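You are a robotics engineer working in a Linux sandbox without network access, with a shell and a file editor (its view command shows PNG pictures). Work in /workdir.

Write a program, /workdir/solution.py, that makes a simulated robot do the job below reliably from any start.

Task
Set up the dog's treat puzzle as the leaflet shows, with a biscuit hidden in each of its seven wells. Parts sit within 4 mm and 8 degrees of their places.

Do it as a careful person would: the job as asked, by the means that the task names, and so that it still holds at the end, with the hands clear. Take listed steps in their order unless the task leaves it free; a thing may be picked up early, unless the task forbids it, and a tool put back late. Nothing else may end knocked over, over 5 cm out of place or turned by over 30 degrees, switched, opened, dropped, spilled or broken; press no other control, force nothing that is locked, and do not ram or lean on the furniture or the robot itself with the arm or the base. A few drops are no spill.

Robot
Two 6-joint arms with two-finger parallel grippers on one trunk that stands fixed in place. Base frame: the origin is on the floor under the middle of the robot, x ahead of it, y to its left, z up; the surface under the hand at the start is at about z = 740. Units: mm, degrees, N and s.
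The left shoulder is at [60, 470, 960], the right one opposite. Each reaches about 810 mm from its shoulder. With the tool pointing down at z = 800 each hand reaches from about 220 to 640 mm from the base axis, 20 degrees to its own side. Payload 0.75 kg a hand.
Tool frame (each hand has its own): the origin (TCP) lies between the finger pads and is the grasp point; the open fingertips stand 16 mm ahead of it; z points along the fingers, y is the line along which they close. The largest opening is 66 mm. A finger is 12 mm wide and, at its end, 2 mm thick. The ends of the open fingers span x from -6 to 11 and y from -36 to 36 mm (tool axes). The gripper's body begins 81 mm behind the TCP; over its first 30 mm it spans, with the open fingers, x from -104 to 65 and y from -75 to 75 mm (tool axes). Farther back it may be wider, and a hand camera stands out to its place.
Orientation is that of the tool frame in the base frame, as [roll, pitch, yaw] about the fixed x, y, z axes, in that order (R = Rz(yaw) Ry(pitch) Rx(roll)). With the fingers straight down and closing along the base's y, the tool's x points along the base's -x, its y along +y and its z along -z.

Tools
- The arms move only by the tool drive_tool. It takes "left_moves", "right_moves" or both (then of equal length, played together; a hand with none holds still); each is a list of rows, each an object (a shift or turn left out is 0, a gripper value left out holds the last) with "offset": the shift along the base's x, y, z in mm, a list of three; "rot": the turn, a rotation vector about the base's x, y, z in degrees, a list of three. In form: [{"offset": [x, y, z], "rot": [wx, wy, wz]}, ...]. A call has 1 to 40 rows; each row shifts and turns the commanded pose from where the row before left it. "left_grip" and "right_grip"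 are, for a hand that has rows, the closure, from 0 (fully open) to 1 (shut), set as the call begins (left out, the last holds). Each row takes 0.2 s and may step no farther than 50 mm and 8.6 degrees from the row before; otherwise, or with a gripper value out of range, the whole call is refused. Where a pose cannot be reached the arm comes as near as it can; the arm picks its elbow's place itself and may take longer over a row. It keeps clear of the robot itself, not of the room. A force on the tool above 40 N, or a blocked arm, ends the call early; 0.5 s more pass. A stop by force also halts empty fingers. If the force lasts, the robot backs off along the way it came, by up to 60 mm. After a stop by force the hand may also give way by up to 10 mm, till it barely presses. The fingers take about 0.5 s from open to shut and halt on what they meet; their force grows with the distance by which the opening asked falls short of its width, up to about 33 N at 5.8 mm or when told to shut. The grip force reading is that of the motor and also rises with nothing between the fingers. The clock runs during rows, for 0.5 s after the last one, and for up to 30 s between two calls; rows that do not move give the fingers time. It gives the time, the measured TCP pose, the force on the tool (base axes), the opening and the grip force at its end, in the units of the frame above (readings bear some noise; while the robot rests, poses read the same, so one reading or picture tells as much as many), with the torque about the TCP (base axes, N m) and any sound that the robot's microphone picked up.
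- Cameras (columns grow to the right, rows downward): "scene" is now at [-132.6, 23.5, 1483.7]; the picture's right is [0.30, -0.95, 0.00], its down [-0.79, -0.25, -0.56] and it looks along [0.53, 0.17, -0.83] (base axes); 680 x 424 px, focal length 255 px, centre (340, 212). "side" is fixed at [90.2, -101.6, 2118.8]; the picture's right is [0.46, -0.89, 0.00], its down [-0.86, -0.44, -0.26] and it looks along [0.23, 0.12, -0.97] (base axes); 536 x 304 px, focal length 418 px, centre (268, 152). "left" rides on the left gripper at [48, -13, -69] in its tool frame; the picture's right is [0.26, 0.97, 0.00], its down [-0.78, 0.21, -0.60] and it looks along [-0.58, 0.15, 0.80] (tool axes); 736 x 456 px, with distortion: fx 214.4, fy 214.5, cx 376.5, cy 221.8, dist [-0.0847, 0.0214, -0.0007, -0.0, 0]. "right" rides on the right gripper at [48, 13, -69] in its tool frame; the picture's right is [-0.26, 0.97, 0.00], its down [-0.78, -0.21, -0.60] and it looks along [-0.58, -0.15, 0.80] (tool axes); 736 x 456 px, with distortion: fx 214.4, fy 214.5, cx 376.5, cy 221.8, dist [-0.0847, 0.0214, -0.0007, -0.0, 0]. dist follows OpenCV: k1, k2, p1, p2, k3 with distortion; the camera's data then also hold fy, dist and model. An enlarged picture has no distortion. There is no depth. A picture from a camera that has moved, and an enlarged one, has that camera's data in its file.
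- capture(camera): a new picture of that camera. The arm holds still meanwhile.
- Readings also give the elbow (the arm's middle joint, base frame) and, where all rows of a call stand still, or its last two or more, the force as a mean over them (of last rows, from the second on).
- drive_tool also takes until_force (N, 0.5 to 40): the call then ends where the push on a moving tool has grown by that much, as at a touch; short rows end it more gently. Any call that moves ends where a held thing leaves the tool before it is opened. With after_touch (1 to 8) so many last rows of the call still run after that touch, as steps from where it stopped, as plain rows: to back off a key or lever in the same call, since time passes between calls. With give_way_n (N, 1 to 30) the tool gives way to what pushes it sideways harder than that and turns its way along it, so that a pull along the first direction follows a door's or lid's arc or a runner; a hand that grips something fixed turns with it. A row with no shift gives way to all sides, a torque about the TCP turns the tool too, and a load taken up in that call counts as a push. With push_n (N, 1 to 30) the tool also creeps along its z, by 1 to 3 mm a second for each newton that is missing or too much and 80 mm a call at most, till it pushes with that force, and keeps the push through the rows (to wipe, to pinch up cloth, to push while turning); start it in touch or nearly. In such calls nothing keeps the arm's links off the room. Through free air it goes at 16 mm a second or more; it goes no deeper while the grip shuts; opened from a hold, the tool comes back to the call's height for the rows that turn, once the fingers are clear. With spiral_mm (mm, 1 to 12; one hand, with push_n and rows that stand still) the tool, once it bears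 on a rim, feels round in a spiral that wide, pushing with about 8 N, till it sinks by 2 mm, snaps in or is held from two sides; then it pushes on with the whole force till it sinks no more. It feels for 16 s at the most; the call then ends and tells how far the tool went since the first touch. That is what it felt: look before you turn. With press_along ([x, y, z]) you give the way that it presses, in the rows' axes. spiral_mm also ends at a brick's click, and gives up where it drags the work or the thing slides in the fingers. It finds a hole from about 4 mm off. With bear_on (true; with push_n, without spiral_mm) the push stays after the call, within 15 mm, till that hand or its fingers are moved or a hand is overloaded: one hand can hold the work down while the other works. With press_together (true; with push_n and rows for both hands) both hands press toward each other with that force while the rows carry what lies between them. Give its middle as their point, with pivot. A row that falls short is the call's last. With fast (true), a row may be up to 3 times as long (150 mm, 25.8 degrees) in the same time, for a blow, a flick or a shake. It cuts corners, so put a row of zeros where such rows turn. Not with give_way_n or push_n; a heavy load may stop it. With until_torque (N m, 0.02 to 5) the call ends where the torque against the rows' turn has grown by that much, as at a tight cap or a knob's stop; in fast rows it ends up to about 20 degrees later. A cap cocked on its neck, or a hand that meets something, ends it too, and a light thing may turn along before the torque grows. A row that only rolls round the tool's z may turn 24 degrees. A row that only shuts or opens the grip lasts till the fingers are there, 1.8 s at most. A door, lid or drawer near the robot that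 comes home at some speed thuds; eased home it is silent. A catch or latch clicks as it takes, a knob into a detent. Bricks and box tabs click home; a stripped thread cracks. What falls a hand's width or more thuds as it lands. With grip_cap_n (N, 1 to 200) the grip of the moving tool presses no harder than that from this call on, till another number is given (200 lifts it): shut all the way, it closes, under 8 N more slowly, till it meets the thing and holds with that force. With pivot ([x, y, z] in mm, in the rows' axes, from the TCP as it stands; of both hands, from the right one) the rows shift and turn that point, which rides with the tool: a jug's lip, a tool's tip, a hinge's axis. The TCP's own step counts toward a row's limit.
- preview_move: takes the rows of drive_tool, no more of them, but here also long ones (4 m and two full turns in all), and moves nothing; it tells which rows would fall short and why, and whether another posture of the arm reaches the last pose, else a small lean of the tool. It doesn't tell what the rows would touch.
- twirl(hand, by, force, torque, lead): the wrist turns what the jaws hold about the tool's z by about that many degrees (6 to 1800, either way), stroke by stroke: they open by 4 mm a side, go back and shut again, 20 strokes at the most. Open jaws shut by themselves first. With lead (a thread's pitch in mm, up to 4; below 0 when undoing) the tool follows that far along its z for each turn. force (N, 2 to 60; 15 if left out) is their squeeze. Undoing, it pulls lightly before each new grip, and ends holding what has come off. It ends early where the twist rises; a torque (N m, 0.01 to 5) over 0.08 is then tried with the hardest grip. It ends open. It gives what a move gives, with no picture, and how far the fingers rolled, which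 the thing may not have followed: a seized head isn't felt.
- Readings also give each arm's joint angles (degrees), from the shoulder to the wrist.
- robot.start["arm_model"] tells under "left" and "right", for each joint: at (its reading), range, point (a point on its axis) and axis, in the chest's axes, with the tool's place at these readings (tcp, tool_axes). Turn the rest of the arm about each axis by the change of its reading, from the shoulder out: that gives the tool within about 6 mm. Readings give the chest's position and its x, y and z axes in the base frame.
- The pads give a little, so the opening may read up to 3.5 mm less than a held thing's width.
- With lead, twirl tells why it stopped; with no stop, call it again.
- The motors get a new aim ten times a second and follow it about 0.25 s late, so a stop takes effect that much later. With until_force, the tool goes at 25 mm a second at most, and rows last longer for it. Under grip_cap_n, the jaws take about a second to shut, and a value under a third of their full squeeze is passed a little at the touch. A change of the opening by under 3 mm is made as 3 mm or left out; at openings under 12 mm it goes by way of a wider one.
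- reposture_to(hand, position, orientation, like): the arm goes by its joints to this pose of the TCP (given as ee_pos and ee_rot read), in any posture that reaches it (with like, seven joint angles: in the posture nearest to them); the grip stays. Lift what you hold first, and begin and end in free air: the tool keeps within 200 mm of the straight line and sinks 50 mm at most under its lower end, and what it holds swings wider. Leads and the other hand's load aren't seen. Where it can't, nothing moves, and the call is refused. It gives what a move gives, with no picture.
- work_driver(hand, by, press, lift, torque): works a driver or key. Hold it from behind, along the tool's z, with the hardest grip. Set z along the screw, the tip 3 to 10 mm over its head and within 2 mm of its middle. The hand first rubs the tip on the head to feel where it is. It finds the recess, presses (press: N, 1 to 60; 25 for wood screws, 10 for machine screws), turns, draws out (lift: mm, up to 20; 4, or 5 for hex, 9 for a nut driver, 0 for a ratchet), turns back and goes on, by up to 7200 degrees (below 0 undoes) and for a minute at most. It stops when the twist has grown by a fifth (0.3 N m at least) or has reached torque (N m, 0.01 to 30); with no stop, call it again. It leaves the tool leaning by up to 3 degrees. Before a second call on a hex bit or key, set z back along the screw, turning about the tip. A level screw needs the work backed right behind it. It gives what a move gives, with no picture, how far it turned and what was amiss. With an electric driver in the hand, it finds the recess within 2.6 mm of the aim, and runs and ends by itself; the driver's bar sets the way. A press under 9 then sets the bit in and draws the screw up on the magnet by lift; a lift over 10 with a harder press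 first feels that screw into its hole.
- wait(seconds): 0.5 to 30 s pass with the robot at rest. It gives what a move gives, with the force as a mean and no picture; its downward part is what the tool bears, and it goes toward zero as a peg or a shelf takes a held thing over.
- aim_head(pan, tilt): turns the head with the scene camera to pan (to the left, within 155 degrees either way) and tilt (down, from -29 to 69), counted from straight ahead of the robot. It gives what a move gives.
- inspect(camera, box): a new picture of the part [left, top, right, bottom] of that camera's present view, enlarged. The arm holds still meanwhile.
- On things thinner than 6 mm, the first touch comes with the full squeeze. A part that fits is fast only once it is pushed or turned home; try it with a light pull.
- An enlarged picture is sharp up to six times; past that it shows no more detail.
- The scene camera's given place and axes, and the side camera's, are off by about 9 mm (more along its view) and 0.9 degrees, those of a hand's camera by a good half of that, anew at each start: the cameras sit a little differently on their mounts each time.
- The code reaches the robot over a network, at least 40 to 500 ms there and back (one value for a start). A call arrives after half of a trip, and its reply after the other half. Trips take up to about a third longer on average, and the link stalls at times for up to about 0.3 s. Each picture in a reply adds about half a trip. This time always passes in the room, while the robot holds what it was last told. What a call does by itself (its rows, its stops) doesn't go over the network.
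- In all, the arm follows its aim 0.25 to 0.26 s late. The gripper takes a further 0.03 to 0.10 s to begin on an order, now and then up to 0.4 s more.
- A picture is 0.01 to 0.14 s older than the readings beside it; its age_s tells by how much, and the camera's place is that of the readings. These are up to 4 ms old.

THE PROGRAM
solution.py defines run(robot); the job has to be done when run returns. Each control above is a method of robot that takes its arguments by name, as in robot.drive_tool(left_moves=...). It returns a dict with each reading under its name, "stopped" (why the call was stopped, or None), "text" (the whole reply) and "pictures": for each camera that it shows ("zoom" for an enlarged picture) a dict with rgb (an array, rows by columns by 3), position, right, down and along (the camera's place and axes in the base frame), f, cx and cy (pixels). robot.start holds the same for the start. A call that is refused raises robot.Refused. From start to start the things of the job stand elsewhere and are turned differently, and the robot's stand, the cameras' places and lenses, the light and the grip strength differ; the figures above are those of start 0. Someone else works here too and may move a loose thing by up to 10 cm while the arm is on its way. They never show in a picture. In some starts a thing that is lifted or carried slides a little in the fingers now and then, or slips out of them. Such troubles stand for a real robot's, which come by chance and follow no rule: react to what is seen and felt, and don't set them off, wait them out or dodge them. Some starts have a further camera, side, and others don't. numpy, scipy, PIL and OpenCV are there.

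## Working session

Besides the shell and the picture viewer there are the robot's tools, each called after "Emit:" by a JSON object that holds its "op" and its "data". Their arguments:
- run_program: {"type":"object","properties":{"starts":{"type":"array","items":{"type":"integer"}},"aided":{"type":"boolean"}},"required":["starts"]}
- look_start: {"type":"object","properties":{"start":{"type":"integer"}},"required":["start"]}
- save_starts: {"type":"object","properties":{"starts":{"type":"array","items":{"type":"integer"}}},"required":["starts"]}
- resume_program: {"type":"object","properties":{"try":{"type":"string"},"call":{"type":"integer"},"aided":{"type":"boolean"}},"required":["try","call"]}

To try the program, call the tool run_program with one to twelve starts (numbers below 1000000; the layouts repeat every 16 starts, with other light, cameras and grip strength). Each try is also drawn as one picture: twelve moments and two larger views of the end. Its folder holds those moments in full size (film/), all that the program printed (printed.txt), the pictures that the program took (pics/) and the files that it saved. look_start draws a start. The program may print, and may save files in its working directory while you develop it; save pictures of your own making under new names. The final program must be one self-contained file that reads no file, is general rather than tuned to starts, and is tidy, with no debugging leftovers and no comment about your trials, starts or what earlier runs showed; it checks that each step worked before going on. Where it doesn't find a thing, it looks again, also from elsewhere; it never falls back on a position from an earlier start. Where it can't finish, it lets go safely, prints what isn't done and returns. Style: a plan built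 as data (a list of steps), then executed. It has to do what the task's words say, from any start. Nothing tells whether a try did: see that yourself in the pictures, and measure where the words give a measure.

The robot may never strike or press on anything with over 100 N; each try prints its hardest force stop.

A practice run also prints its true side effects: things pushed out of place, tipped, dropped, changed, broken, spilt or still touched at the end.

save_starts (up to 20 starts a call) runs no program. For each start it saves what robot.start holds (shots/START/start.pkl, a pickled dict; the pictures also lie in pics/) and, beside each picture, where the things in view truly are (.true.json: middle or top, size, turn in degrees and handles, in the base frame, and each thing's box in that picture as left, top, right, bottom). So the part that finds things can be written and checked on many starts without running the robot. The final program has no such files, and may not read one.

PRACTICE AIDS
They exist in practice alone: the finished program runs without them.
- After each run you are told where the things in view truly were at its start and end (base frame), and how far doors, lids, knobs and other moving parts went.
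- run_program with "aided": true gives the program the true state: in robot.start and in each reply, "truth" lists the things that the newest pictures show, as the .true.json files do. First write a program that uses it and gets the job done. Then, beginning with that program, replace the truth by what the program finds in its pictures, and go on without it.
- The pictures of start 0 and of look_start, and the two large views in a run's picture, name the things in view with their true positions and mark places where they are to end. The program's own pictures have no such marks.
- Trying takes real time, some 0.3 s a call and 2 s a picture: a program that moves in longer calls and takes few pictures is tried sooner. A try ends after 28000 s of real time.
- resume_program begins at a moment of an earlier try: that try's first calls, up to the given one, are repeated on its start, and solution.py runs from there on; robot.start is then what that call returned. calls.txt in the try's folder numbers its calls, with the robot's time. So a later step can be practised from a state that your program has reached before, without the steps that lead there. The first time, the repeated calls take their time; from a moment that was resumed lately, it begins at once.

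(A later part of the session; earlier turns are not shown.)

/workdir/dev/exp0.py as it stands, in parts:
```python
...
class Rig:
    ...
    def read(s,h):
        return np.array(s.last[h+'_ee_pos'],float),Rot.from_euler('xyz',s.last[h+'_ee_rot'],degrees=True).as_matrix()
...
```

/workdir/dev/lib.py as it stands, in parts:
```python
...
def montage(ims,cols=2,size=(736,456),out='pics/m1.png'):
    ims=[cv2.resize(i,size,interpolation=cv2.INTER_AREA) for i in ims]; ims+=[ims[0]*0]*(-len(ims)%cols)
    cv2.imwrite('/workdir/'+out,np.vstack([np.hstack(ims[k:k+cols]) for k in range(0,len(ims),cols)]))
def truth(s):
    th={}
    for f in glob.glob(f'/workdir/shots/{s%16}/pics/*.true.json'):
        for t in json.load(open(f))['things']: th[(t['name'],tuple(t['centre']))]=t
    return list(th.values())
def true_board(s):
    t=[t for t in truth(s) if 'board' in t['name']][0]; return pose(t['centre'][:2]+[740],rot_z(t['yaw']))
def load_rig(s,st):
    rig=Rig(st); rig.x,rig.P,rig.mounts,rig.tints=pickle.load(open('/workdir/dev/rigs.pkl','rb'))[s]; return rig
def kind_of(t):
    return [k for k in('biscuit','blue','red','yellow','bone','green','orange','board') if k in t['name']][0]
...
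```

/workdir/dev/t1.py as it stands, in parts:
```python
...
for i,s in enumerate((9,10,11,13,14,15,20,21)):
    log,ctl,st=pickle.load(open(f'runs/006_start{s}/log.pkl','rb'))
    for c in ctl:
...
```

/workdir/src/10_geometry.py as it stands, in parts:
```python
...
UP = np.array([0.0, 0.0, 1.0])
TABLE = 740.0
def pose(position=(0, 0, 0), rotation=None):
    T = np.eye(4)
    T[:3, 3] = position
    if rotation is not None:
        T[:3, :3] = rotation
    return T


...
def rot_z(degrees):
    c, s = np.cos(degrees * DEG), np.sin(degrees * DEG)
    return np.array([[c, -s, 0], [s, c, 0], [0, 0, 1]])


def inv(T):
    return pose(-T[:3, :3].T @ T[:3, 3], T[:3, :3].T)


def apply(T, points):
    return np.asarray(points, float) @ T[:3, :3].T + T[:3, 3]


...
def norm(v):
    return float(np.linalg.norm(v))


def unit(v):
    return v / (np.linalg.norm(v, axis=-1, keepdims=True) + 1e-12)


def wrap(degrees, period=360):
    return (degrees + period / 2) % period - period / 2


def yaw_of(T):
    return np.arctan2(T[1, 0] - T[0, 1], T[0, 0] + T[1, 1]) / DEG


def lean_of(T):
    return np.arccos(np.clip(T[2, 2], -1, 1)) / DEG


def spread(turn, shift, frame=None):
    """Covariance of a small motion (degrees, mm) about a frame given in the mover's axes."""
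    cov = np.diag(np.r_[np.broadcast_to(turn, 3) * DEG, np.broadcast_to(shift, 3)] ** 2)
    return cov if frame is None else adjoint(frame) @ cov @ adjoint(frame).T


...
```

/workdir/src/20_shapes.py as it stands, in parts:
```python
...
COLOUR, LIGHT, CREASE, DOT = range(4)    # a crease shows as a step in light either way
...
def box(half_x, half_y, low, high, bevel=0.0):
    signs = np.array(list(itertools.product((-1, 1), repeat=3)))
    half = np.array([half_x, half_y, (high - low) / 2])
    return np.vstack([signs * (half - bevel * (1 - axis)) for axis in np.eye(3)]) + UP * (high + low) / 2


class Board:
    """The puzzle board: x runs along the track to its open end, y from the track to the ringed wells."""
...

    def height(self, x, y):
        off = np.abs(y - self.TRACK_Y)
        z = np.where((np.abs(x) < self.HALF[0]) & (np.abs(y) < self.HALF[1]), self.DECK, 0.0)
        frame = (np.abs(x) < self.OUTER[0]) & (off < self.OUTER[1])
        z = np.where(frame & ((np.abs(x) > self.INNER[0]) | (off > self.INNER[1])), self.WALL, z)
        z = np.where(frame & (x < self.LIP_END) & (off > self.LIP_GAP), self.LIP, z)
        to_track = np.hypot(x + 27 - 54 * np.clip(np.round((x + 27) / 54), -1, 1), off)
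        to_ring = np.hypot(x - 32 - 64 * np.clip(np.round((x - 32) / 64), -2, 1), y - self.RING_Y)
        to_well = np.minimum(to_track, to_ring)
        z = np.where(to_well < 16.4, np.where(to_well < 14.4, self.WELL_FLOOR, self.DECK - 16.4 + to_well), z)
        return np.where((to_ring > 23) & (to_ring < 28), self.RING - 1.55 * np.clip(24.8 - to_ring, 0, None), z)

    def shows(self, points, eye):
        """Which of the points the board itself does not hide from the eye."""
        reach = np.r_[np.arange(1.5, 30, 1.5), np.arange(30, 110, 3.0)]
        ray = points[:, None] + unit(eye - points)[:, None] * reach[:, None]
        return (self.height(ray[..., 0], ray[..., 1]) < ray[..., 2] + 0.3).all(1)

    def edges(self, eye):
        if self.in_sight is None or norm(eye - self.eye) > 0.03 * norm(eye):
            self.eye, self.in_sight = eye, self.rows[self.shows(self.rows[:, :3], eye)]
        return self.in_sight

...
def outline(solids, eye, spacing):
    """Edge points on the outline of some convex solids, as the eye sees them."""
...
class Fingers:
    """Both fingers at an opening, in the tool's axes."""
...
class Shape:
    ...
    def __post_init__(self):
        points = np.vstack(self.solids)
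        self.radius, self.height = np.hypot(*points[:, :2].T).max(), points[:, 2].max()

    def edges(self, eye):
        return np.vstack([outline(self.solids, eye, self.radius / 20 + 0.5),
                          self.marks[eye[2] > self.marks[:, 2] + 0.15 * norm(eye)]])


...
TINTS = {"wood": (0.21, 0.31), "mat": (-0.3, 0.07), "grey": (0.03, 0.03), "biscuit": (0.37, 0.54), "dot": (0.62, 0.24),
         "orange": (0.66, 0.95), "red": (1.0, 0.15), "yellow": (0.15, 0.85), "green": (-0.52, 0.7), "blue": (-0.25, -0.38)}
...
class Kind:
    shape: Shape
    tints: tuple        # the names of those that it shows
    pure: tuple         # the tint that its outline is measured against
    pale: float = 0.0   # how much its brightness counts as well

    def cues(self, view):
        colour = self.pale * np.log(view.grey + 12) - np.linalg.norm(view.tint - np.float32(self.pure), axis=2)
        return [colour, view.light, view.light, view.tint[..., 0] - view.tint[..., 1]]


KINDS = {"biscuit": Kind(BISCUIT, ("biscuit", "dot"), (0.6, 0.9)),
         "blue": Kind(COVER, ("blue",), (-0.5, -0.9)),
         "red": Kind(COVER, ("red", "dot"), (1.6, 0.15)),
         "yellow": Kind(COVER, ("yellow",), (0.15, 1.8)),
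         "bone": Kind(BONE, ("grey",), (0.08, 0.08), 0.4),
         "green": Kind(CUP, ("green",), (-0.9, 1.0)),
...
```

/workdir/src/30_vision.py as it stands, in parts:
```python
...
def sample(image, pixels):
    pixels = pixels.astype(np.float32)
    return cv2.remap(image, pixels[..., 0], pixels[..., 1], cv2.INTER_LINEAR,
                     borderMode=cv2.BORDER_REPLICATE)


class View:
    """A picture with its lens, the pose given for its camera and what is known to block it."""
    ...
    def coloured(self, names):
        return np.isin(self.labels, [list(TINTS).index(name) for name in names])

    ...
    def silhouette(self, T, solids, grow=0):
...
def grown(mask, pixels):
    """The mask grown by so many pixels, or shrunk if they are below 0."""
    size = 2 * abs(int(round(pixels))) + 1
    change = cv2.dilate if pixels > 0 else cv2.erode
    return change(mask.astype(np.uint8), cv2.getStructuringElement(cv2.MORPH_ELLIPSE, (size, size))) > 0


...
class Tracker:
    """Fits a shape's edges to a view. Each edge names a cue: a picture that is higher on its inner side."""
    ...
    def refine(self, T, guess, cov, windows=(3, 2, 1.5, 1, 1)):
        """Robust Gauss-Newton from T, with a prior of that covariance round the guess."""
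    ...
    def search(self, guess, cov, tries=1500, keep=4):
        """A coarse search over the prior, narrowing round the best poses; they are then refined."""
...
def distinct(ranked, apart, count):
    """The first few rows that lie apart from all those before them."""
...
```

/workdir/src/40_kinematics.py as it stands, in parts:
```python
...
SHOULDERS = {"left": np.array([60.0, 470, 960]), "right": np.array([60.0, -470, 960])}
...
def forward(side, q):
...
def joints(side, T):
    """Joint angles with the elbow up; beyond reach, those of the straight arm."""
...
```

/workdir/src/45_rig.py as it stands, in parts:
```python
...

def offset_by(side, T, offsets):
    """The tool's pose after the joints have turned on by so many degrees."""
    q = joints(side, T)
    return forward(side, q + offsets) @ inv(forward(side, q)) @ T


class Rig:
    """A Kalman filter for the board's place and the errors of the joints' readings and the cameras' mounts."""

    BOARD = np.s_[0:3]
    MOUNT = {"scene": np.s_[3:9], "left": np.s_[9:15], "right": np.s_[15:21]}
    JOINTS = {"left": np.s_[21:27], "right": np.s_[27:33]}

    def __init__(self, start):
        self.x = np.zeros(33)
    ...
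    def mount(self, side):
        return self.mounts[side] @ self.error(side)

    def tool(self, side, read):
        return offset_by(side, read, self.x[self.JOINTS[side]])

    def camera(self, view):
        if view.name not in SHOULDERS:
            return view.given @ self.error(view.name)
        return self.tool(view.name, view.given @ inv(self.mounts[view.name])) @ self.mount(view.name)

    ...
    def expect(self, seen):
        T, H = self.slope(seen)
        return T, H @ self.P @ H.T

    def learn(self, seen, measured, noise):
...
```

```bash
cd /workdir
python3 - <<'E'
s=open('src/45_rig.py').read()
a=s.index('def offset_by'); b=s.index('class Rig')
s=s[:a]+s[b:]
s=s.replace("        return offset_by(side, read, self.x[self.JOINTS[side]])","        return forward(side, joints(side, read) + self.x[self.JOINTS[side]])")
open('src/45_rig.py','w').write(s)
s=open('src/20_shapes.py').read()
s=s.replace('''        self.radius, self.height = np.hypot(*points[:, :2].T).max(), points[:, 2].max()
''','''        self.radius, self.height = np.hypot(*points[:, :2].T).max(), points[:, 2].max()
        self.half_width, self.middle = points[:, 0].max(), np.ptp(self.solids[0][:, 2]) / 2
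''')
s=s.replace('''    pale: float = 0.0   # how much its brightness counts as well

    def cues(self, view):
        colour = self.pale * np.log(view.grey + 12) - np.linalg.norm(view.tint - np.float32(self.pure), axis=2)
        return [colour, view.light, view.light, view.tint[..., 0] - view.tint[..., 1]]
''','''    pale: float = 0.0   # how much its brightness counts as well

    def cues(self, view):
        colour = self.pale * np.log(view.grey + 12) - np.hypot(*(view.tint - np.float32(self.pure)).transpose(2, 0, 1))
        return [colour, view.light, view.light, view.tint[..., 0] - view.tint[..., 1]]
''')
open('src/20_shapes.py','w').write(s)
E
cat > src/50_scene.py <<'E'
# ---------------------------------------------------------------- what lies where

AREA = np.array([[150.0, -820.0], [1000.0, 820.0]])
MAT_HEIGHT = 7.0
STOCK = {"biscuit": 7, "blue": 1, "red": 1, "yellow": 1, "bone": 1, "green": 2, "orange": 2}


def grid(low, high, cell):
    return np.mgrid[low[0]:high[0]:cell, low[1]:high[1]:cell].transpose(1, 2, 0)


def at_height(places, z):
    return np.concatenate([places, np.broadcast_to(z, places.shape[:-1])[..., None]], -1)


def peaks(score, apart, least, count):
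    """Indices of the highest local maxima."""
    found = np.argwhere((score >= cv2.dilate(score, np.ones((apart, apart)))) & (score > least))
    return distinct(found[np.argsort(-score[tuple(found.T)])], apart / 2, count).astype(int)


def mean_over(image, rows, columns=None):
    return cv2.blur(np.float32(image), (int(columns or rows) | 1, int(rows) | 1))


@dataclass(eq=False)
class Part:
    kind: str
    pose: np.ndarray
    score: float = 1.0      # how well it fitted when last seen

    @property
    def shape(self):
        return KINDS[self.kind].shape

    @property
    def centre(self):
        return apply(self.pose, UP * self.shape.middle)


class Sheltered:
    """A part's shape without the edges that the board hides."""

    def __init__(self, shape, on_board):
        self.shape, self.on_board = shape, on_board

    def edges(self, eye):
        rows = self.shape.edges(eye)
        if (np.abs(self.on_board[:2, 3]) > np.add(Board.HALF, 80)).any():
            return rows
        return rows[Board.shows(apply(self.on_board, rows[:, :3]) + UP * 0.7, apply(self.on_board, eye))]


class Scene:
    """The board, the parts, the mats and the leaflet, as the cameras have shown them."""

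    def __init__(self, rig):
        self.rig = rig
        self.loose = []
        self.placed = []        # pairs of a kind and its pose on the board
        self.casts = {}
        self.mats, self.leaflet = [], None
        self.wood = np.zeros(grid(*AREA, 2).shape[:2], bool)

    @property
    def parts(self):
        return self.loose + [Part(kind, self.rig.board @ T) for kind, T in self.placed]

    def view(self, name, picture, gap=None):
        view = View(name, picture, self.casts.get(name, (0, 0)))
        if gap is not None:
            view.blocked = view.silhouette(inv(self.rig.mount(name)), Fingers(gap).solids, picture["f"] / 80)
        return view

    def onto(self, view, points, *images):
        """Whether the points are in sight, and what the images show there."""
        pixels = view.pixels(inv(self.rig.camera(view)), points)
        in_sight = view.inside(pixels, 0) & (sample(np.float32(view.blocked), pixels) < 0.5)
        return [in_sight] + [sample(np.float32(image), pixels) for image in images]

    def hidden_by(self, view, parts, grow=2):
        to_camera, mask = inv(self.rig.camera(view)), np.zeros_like(view.blocked)
        for part in parts:
            if view.inside(view.pixels(to_camera, part.centre), -150):
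                mask |= view.silhouette(to_camera @ part.pose, part.shape.solids)
        return grown(mask, grow)

    def sight_fingers(self, view, gap):
        def seen():
            return inv(self.rig.mount(view.name))

        guess, cov = self.rig.expect(seen)
        fit = Tracker(view, Fingers(gap), Fingers.cues(view)).search(guess, 1.5 * cov + spread(0.1, 0.3))
        if fit.match > 0.7:
            self.rig.learn(seen, fit.pose, fit.cov + spread(0.2, 0.2))
        return fit.match > 0.7

    def sight_board(self, view):
        def seen():
            return inv(self.rig.camera(view)) @ self.rig.board

        guess, cov = self.rig.expect(seen)
        noise = spread(0.05, 0.5)
        if view.name in SHOULDERS:
            noise = spread(0.2, 0.7, inv(guess) @ inv(self.rig.mount(view.name)))
        tracker = Tracker(view, Board(), Board.cues(view), self.hidden_by(view, self.parts))
        fit = tracker.search(guess, 1.5 * cov + 3 * noise, 3000)
        if fit.match < 0.5 or fit.count < 120:
            return None
        self.rig.learn(seen, fit.pose, fit.cov + noise)
        if view.name not in self.casts:
            deck = view.silhouette(fit.pose, [box(125, 83, 26, Board.DECK)]) & ~tracker.blocked
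            self.casts[view.name] = np.median(view.tint[deck], 0)
        return self.rig.camera(view) @ fit.pose

    def spot_board(self, view):
        """Likely places of the board, as x, y and yaw: cool grey oblongs on the table."""
        found = []
        for yaw in range(-180, 0, 10):
            frame = pose((*AREA.mean(0), TABLE), rot_z(yaw))
            points = apply(frame, at_height(grid((-850, -850), (850, 850), 5), Board.DECK))
            in_sight, tint, grey = self.onto(view, points, view.tint, view.grey)
            in_sight &= ((points[..., :2] > AREA[0]) & (points[..., :2] < AREA[1])).all(2)
            tint = tint - np.median(tint[in_sight], 0) + TINTS["wood"]
            like = in_sight & (np.hypot(tint[..., 0], tint[..., 1]) < 0.16) & (grey > 0.4 * np.median(grey[in_sight]))
            score = 1.6 * mean_over(like, 50, 34) - mean_over(like, 66, 52)
            found += [(score[i, j], *points[i, j, :2], yaw) for i, j in peaks(score, 40, 0.5, 3)]
        return distinct(np.array(sorted(found, reverse=True)).reshape(-1, 4)[:, 1:] / (1, 1, 0.1), 150, 4) * (1, 1, 0.1)

    def sight_table(self, view):
        """Notes the bare wood, the mats and the foot of the leaflet."""
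        points = at_height(grid(*AREA, 2), TABLE + 3)
        in_sight, wood, mat, grey, light = self.onto(
            view, points, view.coloured(["wood", "biscuit"]), view.coloured(["mat"]), view.coloured(["grey"]), view.grey)
        usual = np.median(light[in_sight & (wood > 0.5)])
        self.wood = in_sight & (wood > 0.5) & (light > 0.45 * usual)

        def patches(mask, least):
            contours = cv2.findContours(np.uint8(grown(grown(mask & in_sight, -2), 2)), cv2.RETR_EXTERNAL, cv2.CHAIN_APPROX_SIMPLE)[0]
            return [np.float32(c[:, 0, ::-1] * 2 + AREA[0]) for c in contours if cv2.contourArea(c) * 4 > least]

        self.mats = [cv2.boxPoints(cv2.minAreaRect(patch)) for patch in patches((mat > 0.5) & (light > 0.4 * usual), 20000)]
        behind = apply(inv(self.rig.board), points)[..., 1] > Board.HALF[1] + 50
        for patch in sorted(patches(behind & (grey > 0.5) & (light > usual), 20000), key=cv2.contourArea)[-1:]:
            corners = cv2.approxPolyDP(cv2.convexHull(patch), 14, True)[:, 0]
            self.leaflet = max(zip(corners, np.roll(corners, -1, 0)), key=lambda side: side[0][1] - side[1][1])

    def floor(self, places):
        """About the height at which a part would stand at these places."""
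        local = apply(inv(self.rig.board), at_height(places, TABLE))
        return TABLE + np.where((np.abs(local[..., :2]) < Board.HALF).all(-1), Board.DECK, MAT_HEIGHT / 2)

    def tracker(self, view, kind, guess, others):
        eye = self.rig.camera(view)[:3, 3]
        distance = norm(Part(kind, guess).centre - eye)
        in_front = [other for other in others if norm(other.centre - eye) < distance - 5]
        shape = Sheltered(KINDS[kind].shape, inv(self.rig.board) @ guess)
        return Tracker(view, shape, KINDS[kind].cues(view), self.hidden_by(view, in_front))

    def rate(self, tracker, kind, fit):
        """The part where the fit has it, scored by its edges and by its colour."""
        view = tracker.view
        inside = view.silhouette(fit.pose, KINDS[kind].shape.solids, -1) & ~tracker.blocked
        fill = view.coloured(KINDS[kind].tints)[inside].mean() if inside.any() else 0
        return Part(kind, self.rig.camera(view) @ fit.pose, fit.match * min(fill / 0.6, 1) * min(fit.count / 40, 1))

    def track(self, view, kind, guess, cov, others=()):
        """The part as it is seen near a guessed pose."""
        tracker = self.tracker(view, kind, guess, others)
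        return self.rate(tracker, kind, tracker.search(inv(self.rig.camera(view)) @ guess, cov, 800))

    def examine(self, view, kind, place, others=()):
        """The part standing about there, turned any way, flat or on an edge."""
        shape, to_camera = KINDS[kind].shape, inv(self.rig.camera(view))
        tracker = self.tracker(view, kind, pose(place), others)
        tip = min(200 / shape.radius, 15)
        turn = 12 if shape.period else 0.01
        fits = [tracker.search(to_camera @ pose(place, rot_z(yaw)), spread((tip, tip, turn), (5, 5, 4)), 800, 3)
                for yaw in ((0, 30, 60) if shape.period else (0,))]
        best = inv(to_camera) @ max(fits, key=lambda fit: fit.match).pose
        found = []
        for quarter in (0, 90) if shape.period else (0,):
            start = to_camera @ best @ pose(rotation=rot_z(quarter))
            flat = to_camera @ pose((*best[:2, 3], place[2]), rot_z(yaw_of(best) + quarter))
            for guess, lean, bonus in ((flat, tip, 0.0), (flat, 0.3, 0.04)):
                fit = tracker.refine(start, guess, spread((lean, lean, turn), (5, 5, 4)), (3, 2, 1.5, 1, 0.8, 0.8))
                found.append((fit.match + bonus, fit))
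        return self.rate(tracker, kind, max(found, key=lambda pair: pair[0])[1])

    def find(self, view, low=AREA[0], high=AREA[1]):
        """The loose parts that the view shows within these bounds."""
        places = grid(np.subtract(low, 50), np.add(high, 50), 2)
        floor, found = self.floor(places), []
        placed = self.parts[len(self.loose):]
        taken = self.hidden_by(view, placed)
        for name, kind in KINDS.items():
            size = kind.shape.half_width
            in_sight, fill, colour = self.onto(view, at_height(places, floor + kind.shape.middle),
                                               view.coloured(kind.tints) & ~taken, kind.cues(view)[COLOUR])
            inner, outer = (mean_over(colour * in_sight, k * size) / (mean_over(in_sight, k * size) + 1e-3) for k in (0.7, 2))
            score = mean_over(fill * in_sight, 0.7 * size) * np.tanh((inner - outer) / 0.3)
            score *= ((places > low) & (places < high)).all(2)
            for i, j in peaks(np.float32(score), int(1.6 * size), 0.15, STOCK[name] + 4):
                found.append(self.examine(view, name, np.r_[places[i, j], floor[i, j]], placed))
        return [part for part in found if part.score > 0.45]

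    def add(self, found):
        """Takes in sightings, the best first, unless their place is taken or all of their kind are known."""
        for part in sorted(found, key=lambda part: -part.score):
            known = self.parts
            if sum(other.kind == part.kind for other in known) < STOCK[part.kind] and not any(
                    norm((other.centre - part.centre)[:2]) < 0.7 * (other.shape.half_width + part.shape.half_width)
                    for other in self.loose):
                self.loose.append(part)


E
python3 - <<'E'
s=open('/workdir/src/20_shapes.py').read()
s=s.replace("    def height(self, x, y):","    @classmethod\n    def height(cls, x, y):").replace("    def shows(self, points, eye):","    @classmethod\n    def shows(cls, points, eye):")
a=s.index("    def height(cls"); b=s.index("    def edges(self, eye):\n        if self.in_sight")
s=s[:a]+s[a:b].replace("self.","cls.")+s[b:]
open('/workdir/src/20_shapes.py','w').write(s)
E
cat > dev/surv.py <<'E'
from lib import *
ims=[]
for s in map(int,sys.argv[1:]):
    log,ctl,st=pickle.load(open(f'runs/006_start{s}/log.pkl','rb')); B=true_board(s); rig=Rig(st); sc=Scene(rig); t0=time.time()
    c=sc.spot_board(sc.view('scene',log[0]['pic'])); print(s,'spots',(c-[B[0,3],B[1,3],yaw_of(B)]).round().tolist(),round(time.time()-t0,1))
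    rig.x[:3]=c[0]; rig.P[:3,:3]=np.diag([10,10,5.])**2; ok=sc.sight_board(sc.view('scene',log[2]['pic'])) is not None
    v=sc.view('scene',log[0]['pic']); sc.sight_table(v); im=v.rgb[...,::-1].copy(); C=inv(rig.camera(v))
    for m in sc.mats+[np.array(sc.leaflet)]: cv2.polylines(im,[v.pixels(C,at_height(m,743)).round().astype(np.int32)],True,(0,0,255),1)
    px=v.pixels(C,at_height(grid(*AREA,2),743))[sc.wood&~grown(sc.wood,-1)].astype(int); im[px[:,1],px[:,0]]=(255,0,0); ims.append(im)
    t0=time.time(); F=sum([sc.find(sc.view('scene',l['pic'])) for l in log[1:4]],[]); sc.add(F); W=B@inv(rig.board); print('  t',round(time.time()-t0,1),'n',len(F),len(sc.loose)); out=[]
    for t in truth(s):
        k=kind_of(t)
        if k=='board': continue
        c=[p for p in sc.loose if p.kind==k and norm(apply(W,p.centre)[:2]-t['centre'][:2])<20]
        if not c: out.append(f'MISSING {k} {t["centre"]} {t["tilt"]}'); continue
        T=W@c[0].pose; e=apply(T,UP*c[0].shape.height/2)-t['centre']; out.append(f"{k[:3]} {c[0].score:.2f} e{norm(e[:2]):.0f},{e[2]:.0f} t{lean_of(T):.0f}/{t['tilt']}"+(f" y{wrap(yaw_of(T)-t['yaw'],180):.0f}" if c[0].shape.period else ''))
    print('  ',' | '.join(out)); print('   false',[(p.kind,round(p.score,2),p.centre.round().tolist()) for p in F if not any(kind_of(t)==p.kind and norm(apply(W,p.centre)[:2]-t['centre'][:2])<20 for t in truth(s))])
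montage(ims[:4],2,(680,424))
E
python3 dev/surv.py 9 10 11 13 > /tmp/a.txt & python3 dev/surv.py 14 15 20 21 > /tmp/b.txt; wait; cat /tmp/a.txt /tmp/b.txt
```

```text
9 spots [[20.0, -5.0, 0.0], [23.0, -6.0, -20.0], [19.0, -7.0, 20.0], [28.0, -13.0, -40.0]] 0.4
  t 13.5 n 29 15
   bis 0.82 e3,4 t7/0 | bis 0.80 e3,-2 t0/0 | bis 0.83 e6,5 t6/0 | bis 0.82 e3,4 t7/0 | bis 0.83 e2,-3 t0/0 | bis 0.94 e2,-2 t0/0 | bis 0.80 e5,5 t7/0 | blu 0.96 e2,-2 t0/0 y-0 | red 0.89 e1,1 t0/0 y0 | yel 0.83 e4,8 t0/0 y0 | bon 0.71 e1,-1 t0/0 y-0 | gre 0.89 e6,-5 t0/0 | ora 0.80 e1,-1 t18/19 | ora 0.74 e5,5 t0/0 | gre 0.72 e4,4 t0/0
   false [('bone', 0.48, [399.0, -114.0, 773.0]), ('biscuit', 0.54, [777.0, 212.0, 753.0]), ('bone', 0.46, [401.0, 86.0, 774.0]), ('biscuit', 0.52, [777.0, 212.0, 753.0])]
10 spots [[-3.0, -3.0, 1.0], [-5.0, -5.0, -19.0], [-7.0, -3.0, 21.0], [412.0, -191.0, 81.0]] 0.4
  t 13.4 n 29 15
   bis 0.72 e3,5 t0/0 | bis 0.80 e1,2 t6/0 | bis 0.69 e6,5 t7/0 | bis 0.79 e4,-2 t0/0 | bis 0.81 e5,-3 t0/0 | bis 0.75 e4,-3 t25/29 | bis 0.81 e5,-3 t7/0 | blu 0.88 e3,2 t2/0 y0 | red 0.97 e2,-3 t0/0 y1 | yel 0.97 e1,-2 t9/11 y1 | MISSING bone [484.0, 308.0, 761.0] 0 | gre 0.67 e2,1 t0/0 | ora 0.74 e5,-6 t0/0 | ora 0.63 e4,1 t0/0 | gre 0.56 e3,3 t0/0
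   false [('bone', 0.52, [799.0, -239.0, 751.0]), ('bone', 0.47, [386.0, -110.0, 773.0]), ('bone', 0.56, [793.0, -145.0, 753.0]), ('bone', 0.55, [388.0, 92.0, 773.0]), ('bone', 0.74, [503.0, 90.0, 772.0])]
11 spots [[-4.0, 9.0, -4.0], [-6.0, 8.0, 16.0], [-8.0, 11.0, -24.0], [431.0, -106.0, -94.0]] 0.4
  t 14.3 n 29 15
   bis 0.82 e3,-3 t0/0 | bis 0.82 e1,3 t0/0 | bis 0.81 e5,5 t6/0 | bis 0.68 e2,5 t0/0 | bis 0.87 e3,-3 t0/0 | bis 0.84 e1,3 t0/0 | bis 0.86 e3,-3 t0/0 | blu 0.96 e1,-1 t0/0 y-0 | red 0.90 e2,1 t0/0 y0 | yel 0.85 e2,-3 t0/0 y0 | bon 0.74 e0,0 t9/10 y0 | gre 0.62 e7,5 t0/0 | ora 0.64 e9,6 t0/0 | ora 0.86 e6,-6 t0/0 | gre 0.63 e8,6 t2/0
   false [('bone', 0.69, [793.0, -28.0, 756.0]), ('biscuit', np.float64(0.65), [744.0, 166.0, 751.0]), ('bone', 0.49, [367.0, 134.0, 773.0]), ('bone', 0.51, [789.0, 191.0, 753.0])]
13 spots [[20.0, 4.0, 3.0], [17.0, 2.0, -17.0], [18.0, 6.0, 23.0], [19.0, 2.0, -37.0]] 0.4
  t 13.9 n 27 15
   bis 0.73 e0,2 t0/0 | MISSING biscuit [399.0, -491.0, 747.0] 0 | bis 0.76 e1,2 t0/0 | bis 0.81 e1,2 t5/0 | bis 0.83 e4,-4 t0/0 | bis 0.72 e2,-1 t27/30 | bis 0.78 e4,4 t5/0 | blu 0.95 e2,-2 t0/0 y-0 | red 0.93 e1,-1 t0/0 y1 | yel 0.93 e2,4 t0/0 y0 | bon 0.70 e1,0 t0/0 y0 | gre 0.77 e6,-6 t0/0 | ora 0.56 e10,7 t3/0 | ora 0.81 e1,1 t0/0 | gre 0.77 e7,-6 t0/0
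   false [('biscuit', np.float64(0.64), [787.0, -146.0, 748.0]), ('bone', 0.47, [435.0, -116.0, 772.0]), ('bone', 0.46, [475.0, 91.0, 774.0])]
14 spots [[-6.0, 4.0, 0.0], [-8.0, 7.0, -20.0], [-9.0, 3.0, 20.0], [-3.0, 2.0, -40.0]] 0.4
  t 14.7 n 27 15
   bis 0.75 e4,5 t0/0 | bis 0.85 e1,3 t0/0 | bis 0.83 e2,3 t0/0 | bis 0.81 e3,3 t0/0 | bis 0.87 e5,-4 t0/0 | bis 0.76 e5,-3 t0/0 | bis 0.81 e6,5 t0/0 | blu 0.98 e0,-1 t0/0 y0 | red 0.93 e1,-2 t0/0 y0 | yel 0.91 e3,-0 t0/0 y-0 | bon 0.73 e1,-3 t10/11 y0 | gre 0.86 e5,3 t10/11 | ora 0.87 e6,5 t0/0 | ora 0.88 e7,-5 t0/0 | gre 0.70 e2,1 t0/0
   false [('bone', 0.47, [802.0, -135.0, 756.0]), ('bone', 0.49, [380.0, -86.0, 773.0]), ('bone', 0.66, [802.0, -137.0, 756.0]), ('bone', 0.47, [382.0, 129.0, 773.0]), ('bone', 0.46, [781.0, 169.0, 749.0])]
15 spots [[-25.0, 15.0, 0.0], [-17.0, 13.0, -20.0], [-19.0, 10.0, 20.0], [-12.0, 9.0, -40.0]] 0.4
  t 11.9 n 27 15
   bis 0.81 e1,2 t7/0 | bis 0.91 e7,6 t0/0 | bis 0.84 e5,-5 t0/0 | bis 0.80 e2,-2 t0/0 | bis 0.83 e4,-3 t0/0 | bis 0.83 e6,4 t5/0 | bis 0.82 e8,5 t5/0 | blu 0.97 e2,-2 t0/0 y0 | red 0.97 e3,-3 t0/0 y0 | yel 0.61 e2,6 t0/0 y-1 | bon 0.74 e2,-2 t0/0 y-1 | gre 0.70 e0,-0 t0/0 | ora 0.93 e1,4 t0/0 | ora 0.77 e1,-2 t18/19 | gre 0.58 e3,3 t0/0
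   false [('bone', 0.48, [803.0, -287.0, 749.0]), ('bone', 0.54, [810.0, -197.0, 753.0])]
20 spots [[9.0, 10.0, 1.0], [8.0, 16.0, -19.0], [6.0, 11.0, 21.0], [13.0, 10.0, -39.0]] 0.4
  t 12.5 n 27 15
   bis 0.78 e7,5 t4/0 | bis 0.79 e9,5 t4/0 | bis 0.85 e3,-4 t0/0 | bis 0.81 e2,2 t6/0 | bis 0.83 e1,-2 t0/0 | bis 0.76 e1,-2 t0/0 | bis 0.75 e2,-1 t25/23 | blu 0.87 e2,-1 t0/0 y-1 | red 0.97 e5,-4 t0/0 y-0 | yel 0.78 e1,-2 t3/0 y-1 | MISSING bone [540.0, 195.0, 761.0] 0 | gre 0.61 e4,4 t2/0 | ora 0.58 e0,2 t0/0 | ora 0.68 e1,0 t0/0 | gre 0.67 e2,-2 t0/0
   false [('bone', 0.5, [779.0, -278.0, 752.0]), ('bone', 0.52, [888.0, -308.0, 749.0]), ('bone', 0.71, [512.0, -7.0, 774.0]), ('bone', 0.8, [615.0, -7.0, 771.0])]
21 spots [[-25.0, 0.0, 0.0], [-22.0, 2.0, 20.0], [-25.0, -0.0, -20.0], [-18.0, 1.0, -40.0]] 0.4
  t 13.9 n 29 15
   bis 0.80 e3,-3 t7/0 | bis 0.85 e3,4 t5/0 | bis 0.84 e4,-4 t0/0 | bis 0.82 e3,-3 t0/0 | bis 0.84 e4,-4 t0/0 | bis 0.81 e4,-4 t0/0 | bis 0.89 e2,4 t5/0 | blu 0.83 e1,0 t0/0 y-0 | red 0.96 e3,-3 t0/0 y0 | yel 0.96 e2,5 t0/0 y-0 | MISSING bone [583.0, 473.0, 758.0] 8 | gre 0.77 e6,-5 t0/0 | ora 0.90 e1,3 t0/0 | ora 0.71 e0,2 t0/0 | gre 0.60 e9,7 t2/0
   false [('bone', 0.64, [429.0, -10.0, 773.0]), ('bone', 0.77, [540.0, -9.0, 772.0]), ('bone', 0.74, [877.0, 1.0, 756.0]), ('bone', 0.58, [428.0, 194.0, 773.0]), ('bone', 0.51, [481.0, 194.0, 773.0])]
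```

```bash
cd /workdir; python3 - <<'E'
s=open('src/50_scene.py').read()
s=s.replace('''        return distinct(np.array(sorted(found, reverse=True)).reshape(-1, 4)[:, 1:] / (1, 1, 0.1), 150, 4) * (1, 1, 0.1)
''','''        return distinct(np.array(sorted(found, reverse=True)).reshape(-1, 4)[:, 1:], 150, 3)
''')
s=s.replace('''            self.leaflet = max(zip(corners, np.roll(corners, -1, 0)), key=lambda side: side[0][1] - side[1][1])
''','''            foot = at_height(np.array(max(zip(corners, np.roll(corners, -1, 0)), key=lambda ends: ends[0][1] - ends[1][1])), TABLE)
            back = np.cross(UP, unit(foot[1] - foot[0]))
            self.leaflet = np.vstack([foot, foot + 130 * back + 280 * UP, foot + 200 * back + 280 * UP, foot + 200 * back])
''')
s=s.replace('''        self.mats, self.leaflet = [], None
        self.wood = np.zeros(grid(*AREA, 2).shape[:2], bool)
''','''        self.leaflet = np.zeros((0, 3))
        self.wood = self.mats = np.zeros(grid(*AREA, 2).shape[:2], bool)
''')
s=s.replace('''        self.mats = [cv2.boxPoints(cv2.minAreaRect(patch)) for patch in patches((mat > 0.5) & (light > 0.4 * usual), 20000)]
''','''        self.mats = np.zeros_like(self.wood)
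        for patch in patches((mat > 0.5) & (light > 0.4 * usual), 20000):
            self.mats |= footprint(cv2.boxPoints(cv2.minAreaRect(patch)), 2)
''')
s=s.replace('''def at_height(places, z):''','''def cells(points, cell):
    """Indices of the points in a map of the area."""
    index = np.clip(points[..., :2] - AREA[0] + cell / 2, 0, AREA[1] - AREA[0] - 1) // cell
    return index[..., 0].astype(int), index[..., 1].astype(int)


def footprint(points, cell):
    mask = np.zeros(((AREA[1] - AREA[0]) // cell).astype(int), np.uint8)
    return cv2.fillConvexPoly(mask, cv2.convexHull(np.int32(cells(points, cell)[::-1]).T.copy()), 1) > 0


def at_height(places, z):''')
s=s.replace('''        return TABLE + np.where((np.abs(local[..., :2]) < Board.HALF).all(-1), Board.DECK, MAT_HEIGHT / 2)
''','''        mats = MAT_HEIGHT * mean_over(self.mats, 11)[cells(places, 2)]
        return TABLE + np.where((np.abs(local[..., :2]) < Board.HALF).all(-1), Board.DECK, mats)
''')
s=s.replace('''        """The part where the fit has it, scored by its edges and by its colour."""
        view = tracker.view
        inside = view.silhouette(fit.pose, KINDS[kind].shape.solids, -1) & ~tracker.blocked
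        fill = view.coloured(KINDS[kind].tints)[inside].mean() if inside.any() else 0
        return Part(kind, self.rig.camera(view) @ fit.pose, fit.match * min(fill / 0.6, 1) * min(fit.count / 40, 1))
''','''        """The part where the fit has it, scored by its edges, its colour and how it stands out all round."""
        view, colour = tracker.view, tracker.cues[COLOUR]
        part = Part(kind, self.rig.camera(view) @ fit.pose, 0.0)
        inside = view.silhouette(fit.pose, part.shape.solids, -1) & ~tracker.blocked
        edges, pixels, normals = tracker.edges(fit.pose)
        beside = (pixels + normals * (2 + 0.05 * np.sqrt(inside.sum())))[None, edges[:, 6] == COLOUR]
        if inside.any() and beside.size:
            fill = view.coloured(KINDS[kind].tints)[inside].mean()
            stands_out = np.clip((np.median(colour[inside]) - sample(colour, beside)) / 0.15, 0, 1).mean()
            part.score = fit.match * stands_out * min(fill / 0.6, 1) * min(fit.count / 30, 1)
        return part
''')
s=s.replace("(5, 5, 4)), 800, 3)","(5, 5, 2)), 800, 3)").replace("spread((lean, lean, turn), (5, 5, 4))","spread((lean, lean, turn), (8, 8, doubt))")
s=s.replace("        turn = 12 if shape.period else 0.01\n","        turn, doubt = 12 if shape.period else 0.01, 2.5 if view.name in SHOULDERS else 1.0\n")
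s=s.replace('''        taken = self.hidden_by(view, placed)
''','''        taken = self.hidden_by(view, placed) | view.silhouette(inv(self.rig.camera(view)), [self.leaflet])
''')
s=s.replace('''        places = grid(np.subtract(low, 50), np.add(high, 50), 2)
        floor''','''        places = at_height(grid(low, high, 10), TABLE)
        places = places[self.onto(view, places)[0]][:, :2]
        if not len(places):
            return []
        places = grid(places.min(0) - 50, places.max(0) + 50, 2)
        floor''')
open('src/50_scene.py','w').write(s)
s=open('dev/surv.py').read()
s=s.replace("    for m in sc.mats+[np.array(sc.leaflet)]: cv2.polylines(im,[v.pixels(C,at_height(m,743)).round().astype(np.int32)],True,(0,0,255),1)\n","    m=v.silhouette(C,[sc.leaflet]); im[m&~grown(m,-1)]=(0,0,255); px=v.pixels(C,at_height(grid(*AREA,2),743))[sc.mats&~grown(sc.mats,-1)].astype(int); im[px[:,1],px[:,0]]=(0,0,255)\n")
s=s.replace("print('  ',' | '.join(out));","print('  ',' | '.join(o for o in out if 'MISS' in o or float(o.split()[1])<.6 or int(o.split()[2][1:].split(',')[0])>4));").replace("round(p.score,2),p.c","round(float(p.score),2),p.c")
open('dev/surv.py','w').write(s)
E
python3 dev/surv.py 9 10 11 13 > /tmp/a.txt & python3 dev/surv.py 14 15 20 21 > /tmp/b.txt; wait; cat /tmp/a.txt /tmp/b.txt
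```

```text
9 spots [[20.0, -5.0, 0.0], [318.0, 69.0, 10.0], [446.0, -128.0, -10.0]] 0.4
  t 12.5 n 26 15
   
   false [('bone', 0.46, [415.0, 88.0, 773.0])]
10 spots [[-3.0, -3.0, 1.0], [412.0, -191.0, 81.0], [417.0, -203.0, -89.0]] 0.5
  t 12.9 n 26 15
   bis 0.72 e5,1 t0/0
   false [('bone', 0.46, [388.0, 92.0, 773.0])]
11 spots [[-4.0, 9.0, -4.0], [431.0, -106.0, -94.0], [426.0, -113.0, 76.0]] 0.4
  t 12.0 n 26 15
   bon 0.50 e2,-2 t0/10 y-0
   false []
13 spots [[20.0, 4.0, 3.0], [435.0, -127.0, -7.0], [307.0, 75.0, 3.0]] 0.5
  t 12.7 n 23 15
   bis 0.59 e3,0 t0/0 | ora 0.59 e1,0 t0/0
   false []
14 spots [[-6.0, 4.0, 0.0], [423.0, -215.0, 80.0], [424.0, -216.0, -90.0]] 0.4
  t 12.7 n 21 15
   
   false []
15 spots [[-25.0, 15.0, 0.0]] 0.5
  t 10.8 n 25 15
   yel 0.58 e1,1 t0/0 y-1 | bon 0.58 e5,-0 t11/0 y-1 | ora 0.76 e5,-7 t18/19
   false []
20 spots [[9.0, 10.0, 1.0]] 0.5
  t 8.8 n 25 15
   
   false [('bone', 0.53, [513.0, -7.0, 773.0]), ('bone', 0.51, [629.0, -8.0, 773.0])]
21 spots [[-25.0, 0.0, 0.0]] 0.5
  t 12.1 n 27 15
   
   false [('bone', 0.51, [429.0, -10.0, 773.0]), ('bone', 0.45, [566.0, -9.0, 746.0])]
```

View /workdir/pics/m1.png

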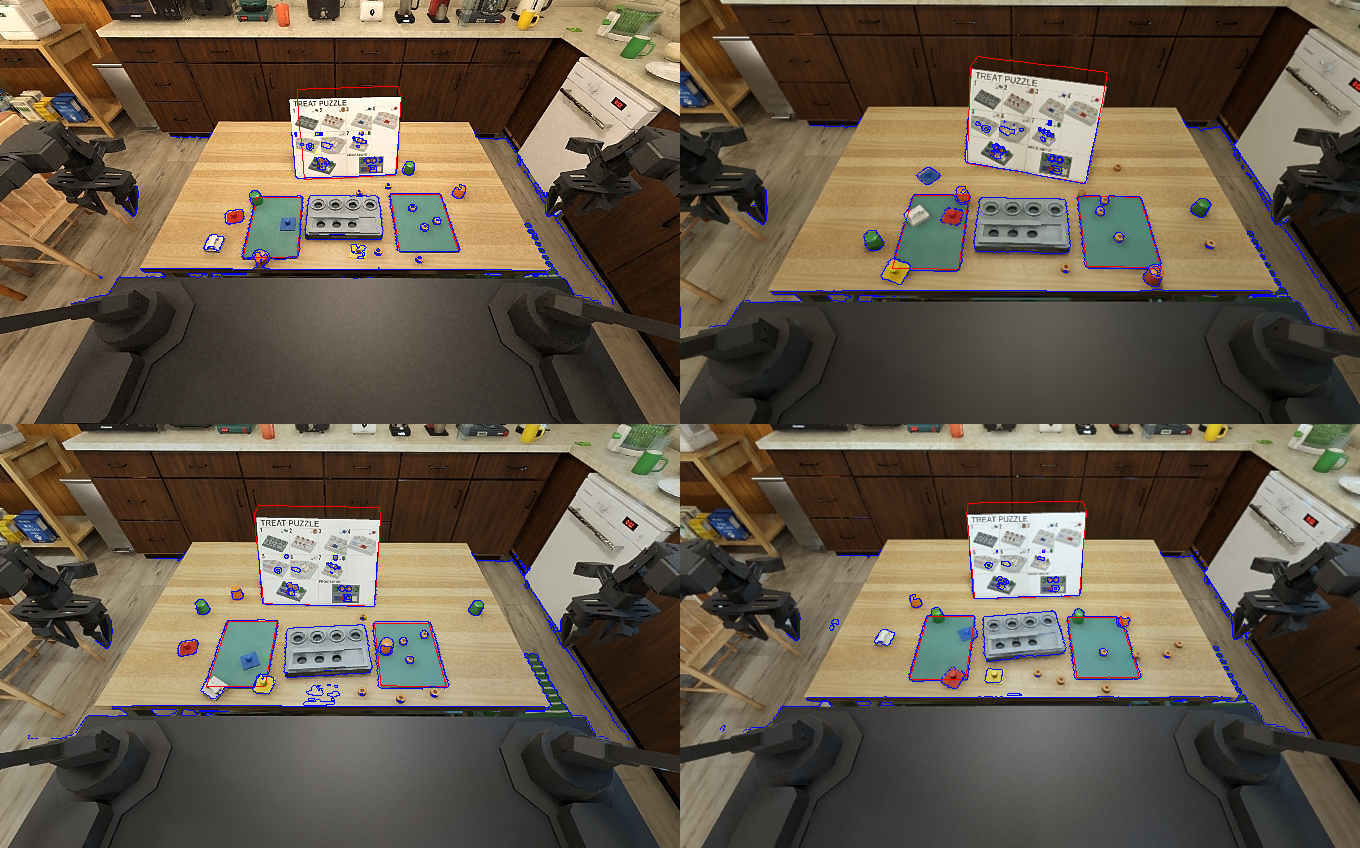

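```bash
cd /workdir; python3 - <<'E'
s=open('src/50_scene.py').read()
s=s.replace('''        self.wood = self.mats = np.zeros(grid(*AREA, 2).shape[:2], bool)
''','''        self.mats = np.zeros(grid(*AREA, 2).shape[:2], bool)
        self.front = AREA[0, 0]     # of the table
''').replace('''        self.wood = in_sight & (wood > 0.5) & (light > 0.45 * usual)
''','''        bare = (in_sight & (wood > 0.5) & (light > 0.55 * usual))[:, np.abs(points[0, :, 1]) < 450]
        self.front = points[np.argmax(bare.mean(1) > 0.6), 0, 0]
''').replace("np.zeros_like(self.wood)","np.zeros_like(self.mats)").replace('"""Notes the bare wood, the mats and the foot of the leaflet."""','"""Notes the front edge of the table, the mats and the leaflet."""')
s=s.replace('''            back = np.cross(UP, unit(foot[1] - foot[0]))
''','''            along = unit(foot[1] - foot[0])
            foot, back = foot + np.outer((-15, 15), along), np.cross(UP, along)
''')
s=s.replace('''            for guess, lean, bonus in ((flat, tip, 0.0), (flat, 0.3, 0.04)):
                fit = tracker.refine(start, guess, spread((lean, lean, turn), (8, 8, doubt)), (3, 2, 1.5, 1, 0.8, 0.8))
''','''            for lean, rise, bonus in ((tip, 3.0, 0.0), (0.3, doubt, 0.04)):
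                fit = tracker.refine(start, flat, spread((lean, lean, turn), (8, 8, rise)), (3, 2, 1.5, 1, 0.8, 0.8))
''')
s=s.replace('''                found.append(self.examine(view, name, np.r_[places[i, j], floor[i, j]], placed))
        return [part for part in found if part.score > 0.45]''','''                found.append(self.examine(view, name, np.r_[places[i, j], floor[i, j]], placed))
                found[-1].score *= 0.7 if name == "bone" and floor[i, j] > TABLE + MAT_HEIGHT + 1 else 1
        return [part for part in found if part.score > 0.45]''')
open('src/50_scene.py','w').write(s)
s=open('src/20_shapes.py').read()
s=s.replace('''        return np.vstack([outline(self.solids, eye, self.radius / 20 + 0.5),
                          self.marks[eye[2] > self.marks[:, 2] + 0.15 * norm(eye)]])''','''        shown = (eye[2] > self.marks[:, 2] + 0.15 * norm(eye)) & ((self.marks[:, 6] == DOT) | (norm(eye) < 300))
        return np.vstack([outline(self.solids, eye, self.radius / 20 + 0.5), self.marks[shown]])''')
open('src/20_shapes.py','w').write(s)
s=open('dev/surv.py').read()
s=s.replace("    px=v.pixels(C,at_height(grid(*AREA,2),743))[sc.wood&~grown(sc.wood,-1)].astype(int); im[px[:,1],px[:,0]]=(255,0,0); ims.append(im)","    ims.append(im); print('  front',sc.front-rig.x[0])")
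s=s.replace("montage(ims[:4],2,(680,424))","""    rig=sc.rig=load_rig(s,st); sc.casts=rig.tints; W=B@inv(rig.board); out=[]; t0=time.time()
    for l in log:
        if l['tag']!='partw': continue
        t=l['thing']; k=kind_of(t); X=apply(inv(W),t['centre'])[:2]; F=sc.find(sc.view(l['cam'],l['pic'],l['gap']),X-60,X+60); c=[p for p in F if p.kind==k and norm(p.centre[:2]-X)<15]
        out+=[f'FALSE {p.kind} {p.score:.2f}' for p in F if not any(kind_of(t)==p.kind and norm(apply(W,p.centre)[:2]-t['centre'][:2])<20 for t in truth(s))]
        if not c: out.append(f'MISSING {k}'); continue
        T=W@c[0].pose; e=apply(T,UP*c[0].shape.height/2)-t['centre']; out.append(f"{k[:3]} {c[0].score:.2f} z{e[2]:.0f} t{lean_of(T):.0f}/{t['tilt']}"+(f" y{wrap(yaw_of(T)-t['yaw'],180):.0f}" if c[0].shape.period else ''))
    print('   hand',round(time.time()-t0,1),' | '.join(out))
""")
open('dev/surv.py','w').write(s)
E
python3 dev/surv.py 9 10 11 13 > /tmp/a.txt & python3 dev/surv.py 14 15 20 21 > /tmp/b.txt; wait; cat /tmp/a.txt /tmp/b.txt | grep -v spots
```

```text
  front -201.51718420751172
  t 11.5 n 26 15
   bon 0.52 e9,0 t3/0 y88
   false [('bone', 0.46, [413.0, 86.0, 773.0])]
   hand 8.8 blu 0.92 z2 t0/0 y-0 | red 0.97 z0 t0/0 y0 | yel 0.94 z0 t0/0 y0 | bon 0.78 z0 t0/0 y-0 | gre 0.88 z-1 t0/0 | ora 0.77 z-1 t17/19 | bis 0.86 z-0 t0/0 | bis 0.86 z-0 t0/0 | bis 0.75 z-1 t0/0 | ora 0.75 z1 t2/0 | gre 0.88 z-1 t0/0
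  front -204.01473581246267
  t 11.8 n 25 15
   bis 0.72 e5,1 t0/0 | gre 0.55 e5,-0 t3/0
   false []
   hand 6.8 blu 0.96 z-1 t0/0 y0 | red 0.95 z1 t0/0 y1 | yel 0.89 z3 t11/11 y1 | bon 0.76 z0 t0/0 y0 | gre 0.87 z-1 t0/0 | ora 0.78 z-1 t1/0 | FALSE biscuit 0.78 | MISSING biscuit | bis 0.73 z-1 t0/0 | bis 0.81 z-1 t0/0 | ora 0.79 z1 t0/0 | gre 0.80 z-1 t0/0
  front -190.87798587909094
  t 9.6 n 27 15
   bon 0.80 e6,-2 t10/10 y-1 | gre 0.59 e2,0 t0/0
   false [('bone', 0.46, [368.0, 135.0, 773.0])]
   hand 7.1 blu 0.88 z2 t0/0 y-0 | red 0.94 z-1 t0/0 y0 | yel 0.87 z0 t0/0 y-0 | bon 0.66 z0 t10/10 y0 | gre 0.73 z-1 t0/0 | ora 0.78 z-2 t0/0 | bis 0.85 z1 t0/0 | bis 0.60 z-1 t0/0 | bis 0.53 z-1 t0/0 | ora 0.78 z2 t0/0 | gre 0.83 z1 t0/0
  front -225.68611250708767
  t 10.7 n 23 15
   bis 0.59 e3,0 t0/0 | ora 0.57 e1,-1 t11/0
   false []
   hand 5.9 blu 0.94 z2 t0/0 y0 | red 0.91 z1 t0/0 y0 | yel 0.92 z0 t0/0 y0 | bon 0.77 z-0 t0/0 y1 | gre 0.82 z-0 t0/0 | ora 0.79 z-0 t2/0 | bis 0.79 z-0 t30/30 | bis 0.82 z-0 t0/0 | bis 0.58 z-0 t0/0 | ora 0.71 z-1 t2/0 | gre 0.81 z-1 t0/0
  front -198.26397505401047
  t 12.4 n 23 15
   bon 0.62 e10,-6 t10/11 y1
   false [('bone', 0.45, [382.0, 116.0, 773.0])]
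   hand 6.8 blu 0.92 z3 t0/0 y0 | red 0.88 z2 t0/0 y0 | yel 0.93 z2 t0/0 y-0 | MISSING bone | gre 0.79 z-1 t11/11 | ora 0.76 z-1 t0/0 | bis 0.73 z-1 t0/0 | bis 0.86 z-2 t0/0 | bis 0.68 z-3 t0/0 | ora 0.76 z0 t1/0
  front -201.73884847033537
  t 9.0 n 25 15
   yel 0.58 e1,1 t0/0 y-1
   false []
   hand 6.7 blu 0.92 z2 t0/0 y0 | red 0.92 z2 t0/0 y0 | yel 0.94 z-0 t0/0 y-0 | bon 0.71 z1 t0/0 y-0 | gre 0.89 z2 t0/0 | ora 0.74 z-1 t0/0 | bis 0.85 z-2 t0/0 | bis 0.83 z-1 t0/0 | bis 0.83 z-0 t0/0 | ora 0.66 z1 t19/19 | gre 0.76 z-1 t0/0
  front -216.88488913525566
  t 7.4 n 24 15
   gre 0.57 e4,-1 t11/0
   false [('bone', 0.46, [508.0, -9.0, 773.0])]
   hand 4.4 blu 0.96 z2 t0/0 y-0 | red 0.93 z2 t0/0 y0 | yel 0.86 z2 t0/0 y0 | bon 0.73 z2 t0/0 y0 | gre 0.83 z1 t0/0 | ora 0.70 z1 t0/0 | bis 0.80 z-1 t23/23 | bis 0.80 z0 t0/0 | bis 0.59 z0 t0/0 | ora 0.74 z0 t0/0 | gre 0.86 z-0 t0/0
  front -202.43563775175585
  t 9.1 n 27 15
   gre 0.59 e2,-0 t9/0
   false [('bone', 0.48, [427.0, -8.0, 773.0]), ('bone', 0.76, [566.0, -9.0, 746.0])]
   hand 5.9 blu 0.95 z-1 t0/0 y1 | red 0.96 z1 t0/0 y0 | yel 0.88 z1 t0/0 y-1 | bon 0.78 z-0 t8/8 y0 | gre 0.80 z1 t0/0 | ora 0.93 z-0 t1/0 | bis 0.87 z1 t0/0 | bis 0.95 z1 t0/0 | bis 0.91 z1 t0/0 | FALSE orange 0.68 | MISSING orange | gre 0.85 z1 t0/0
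```

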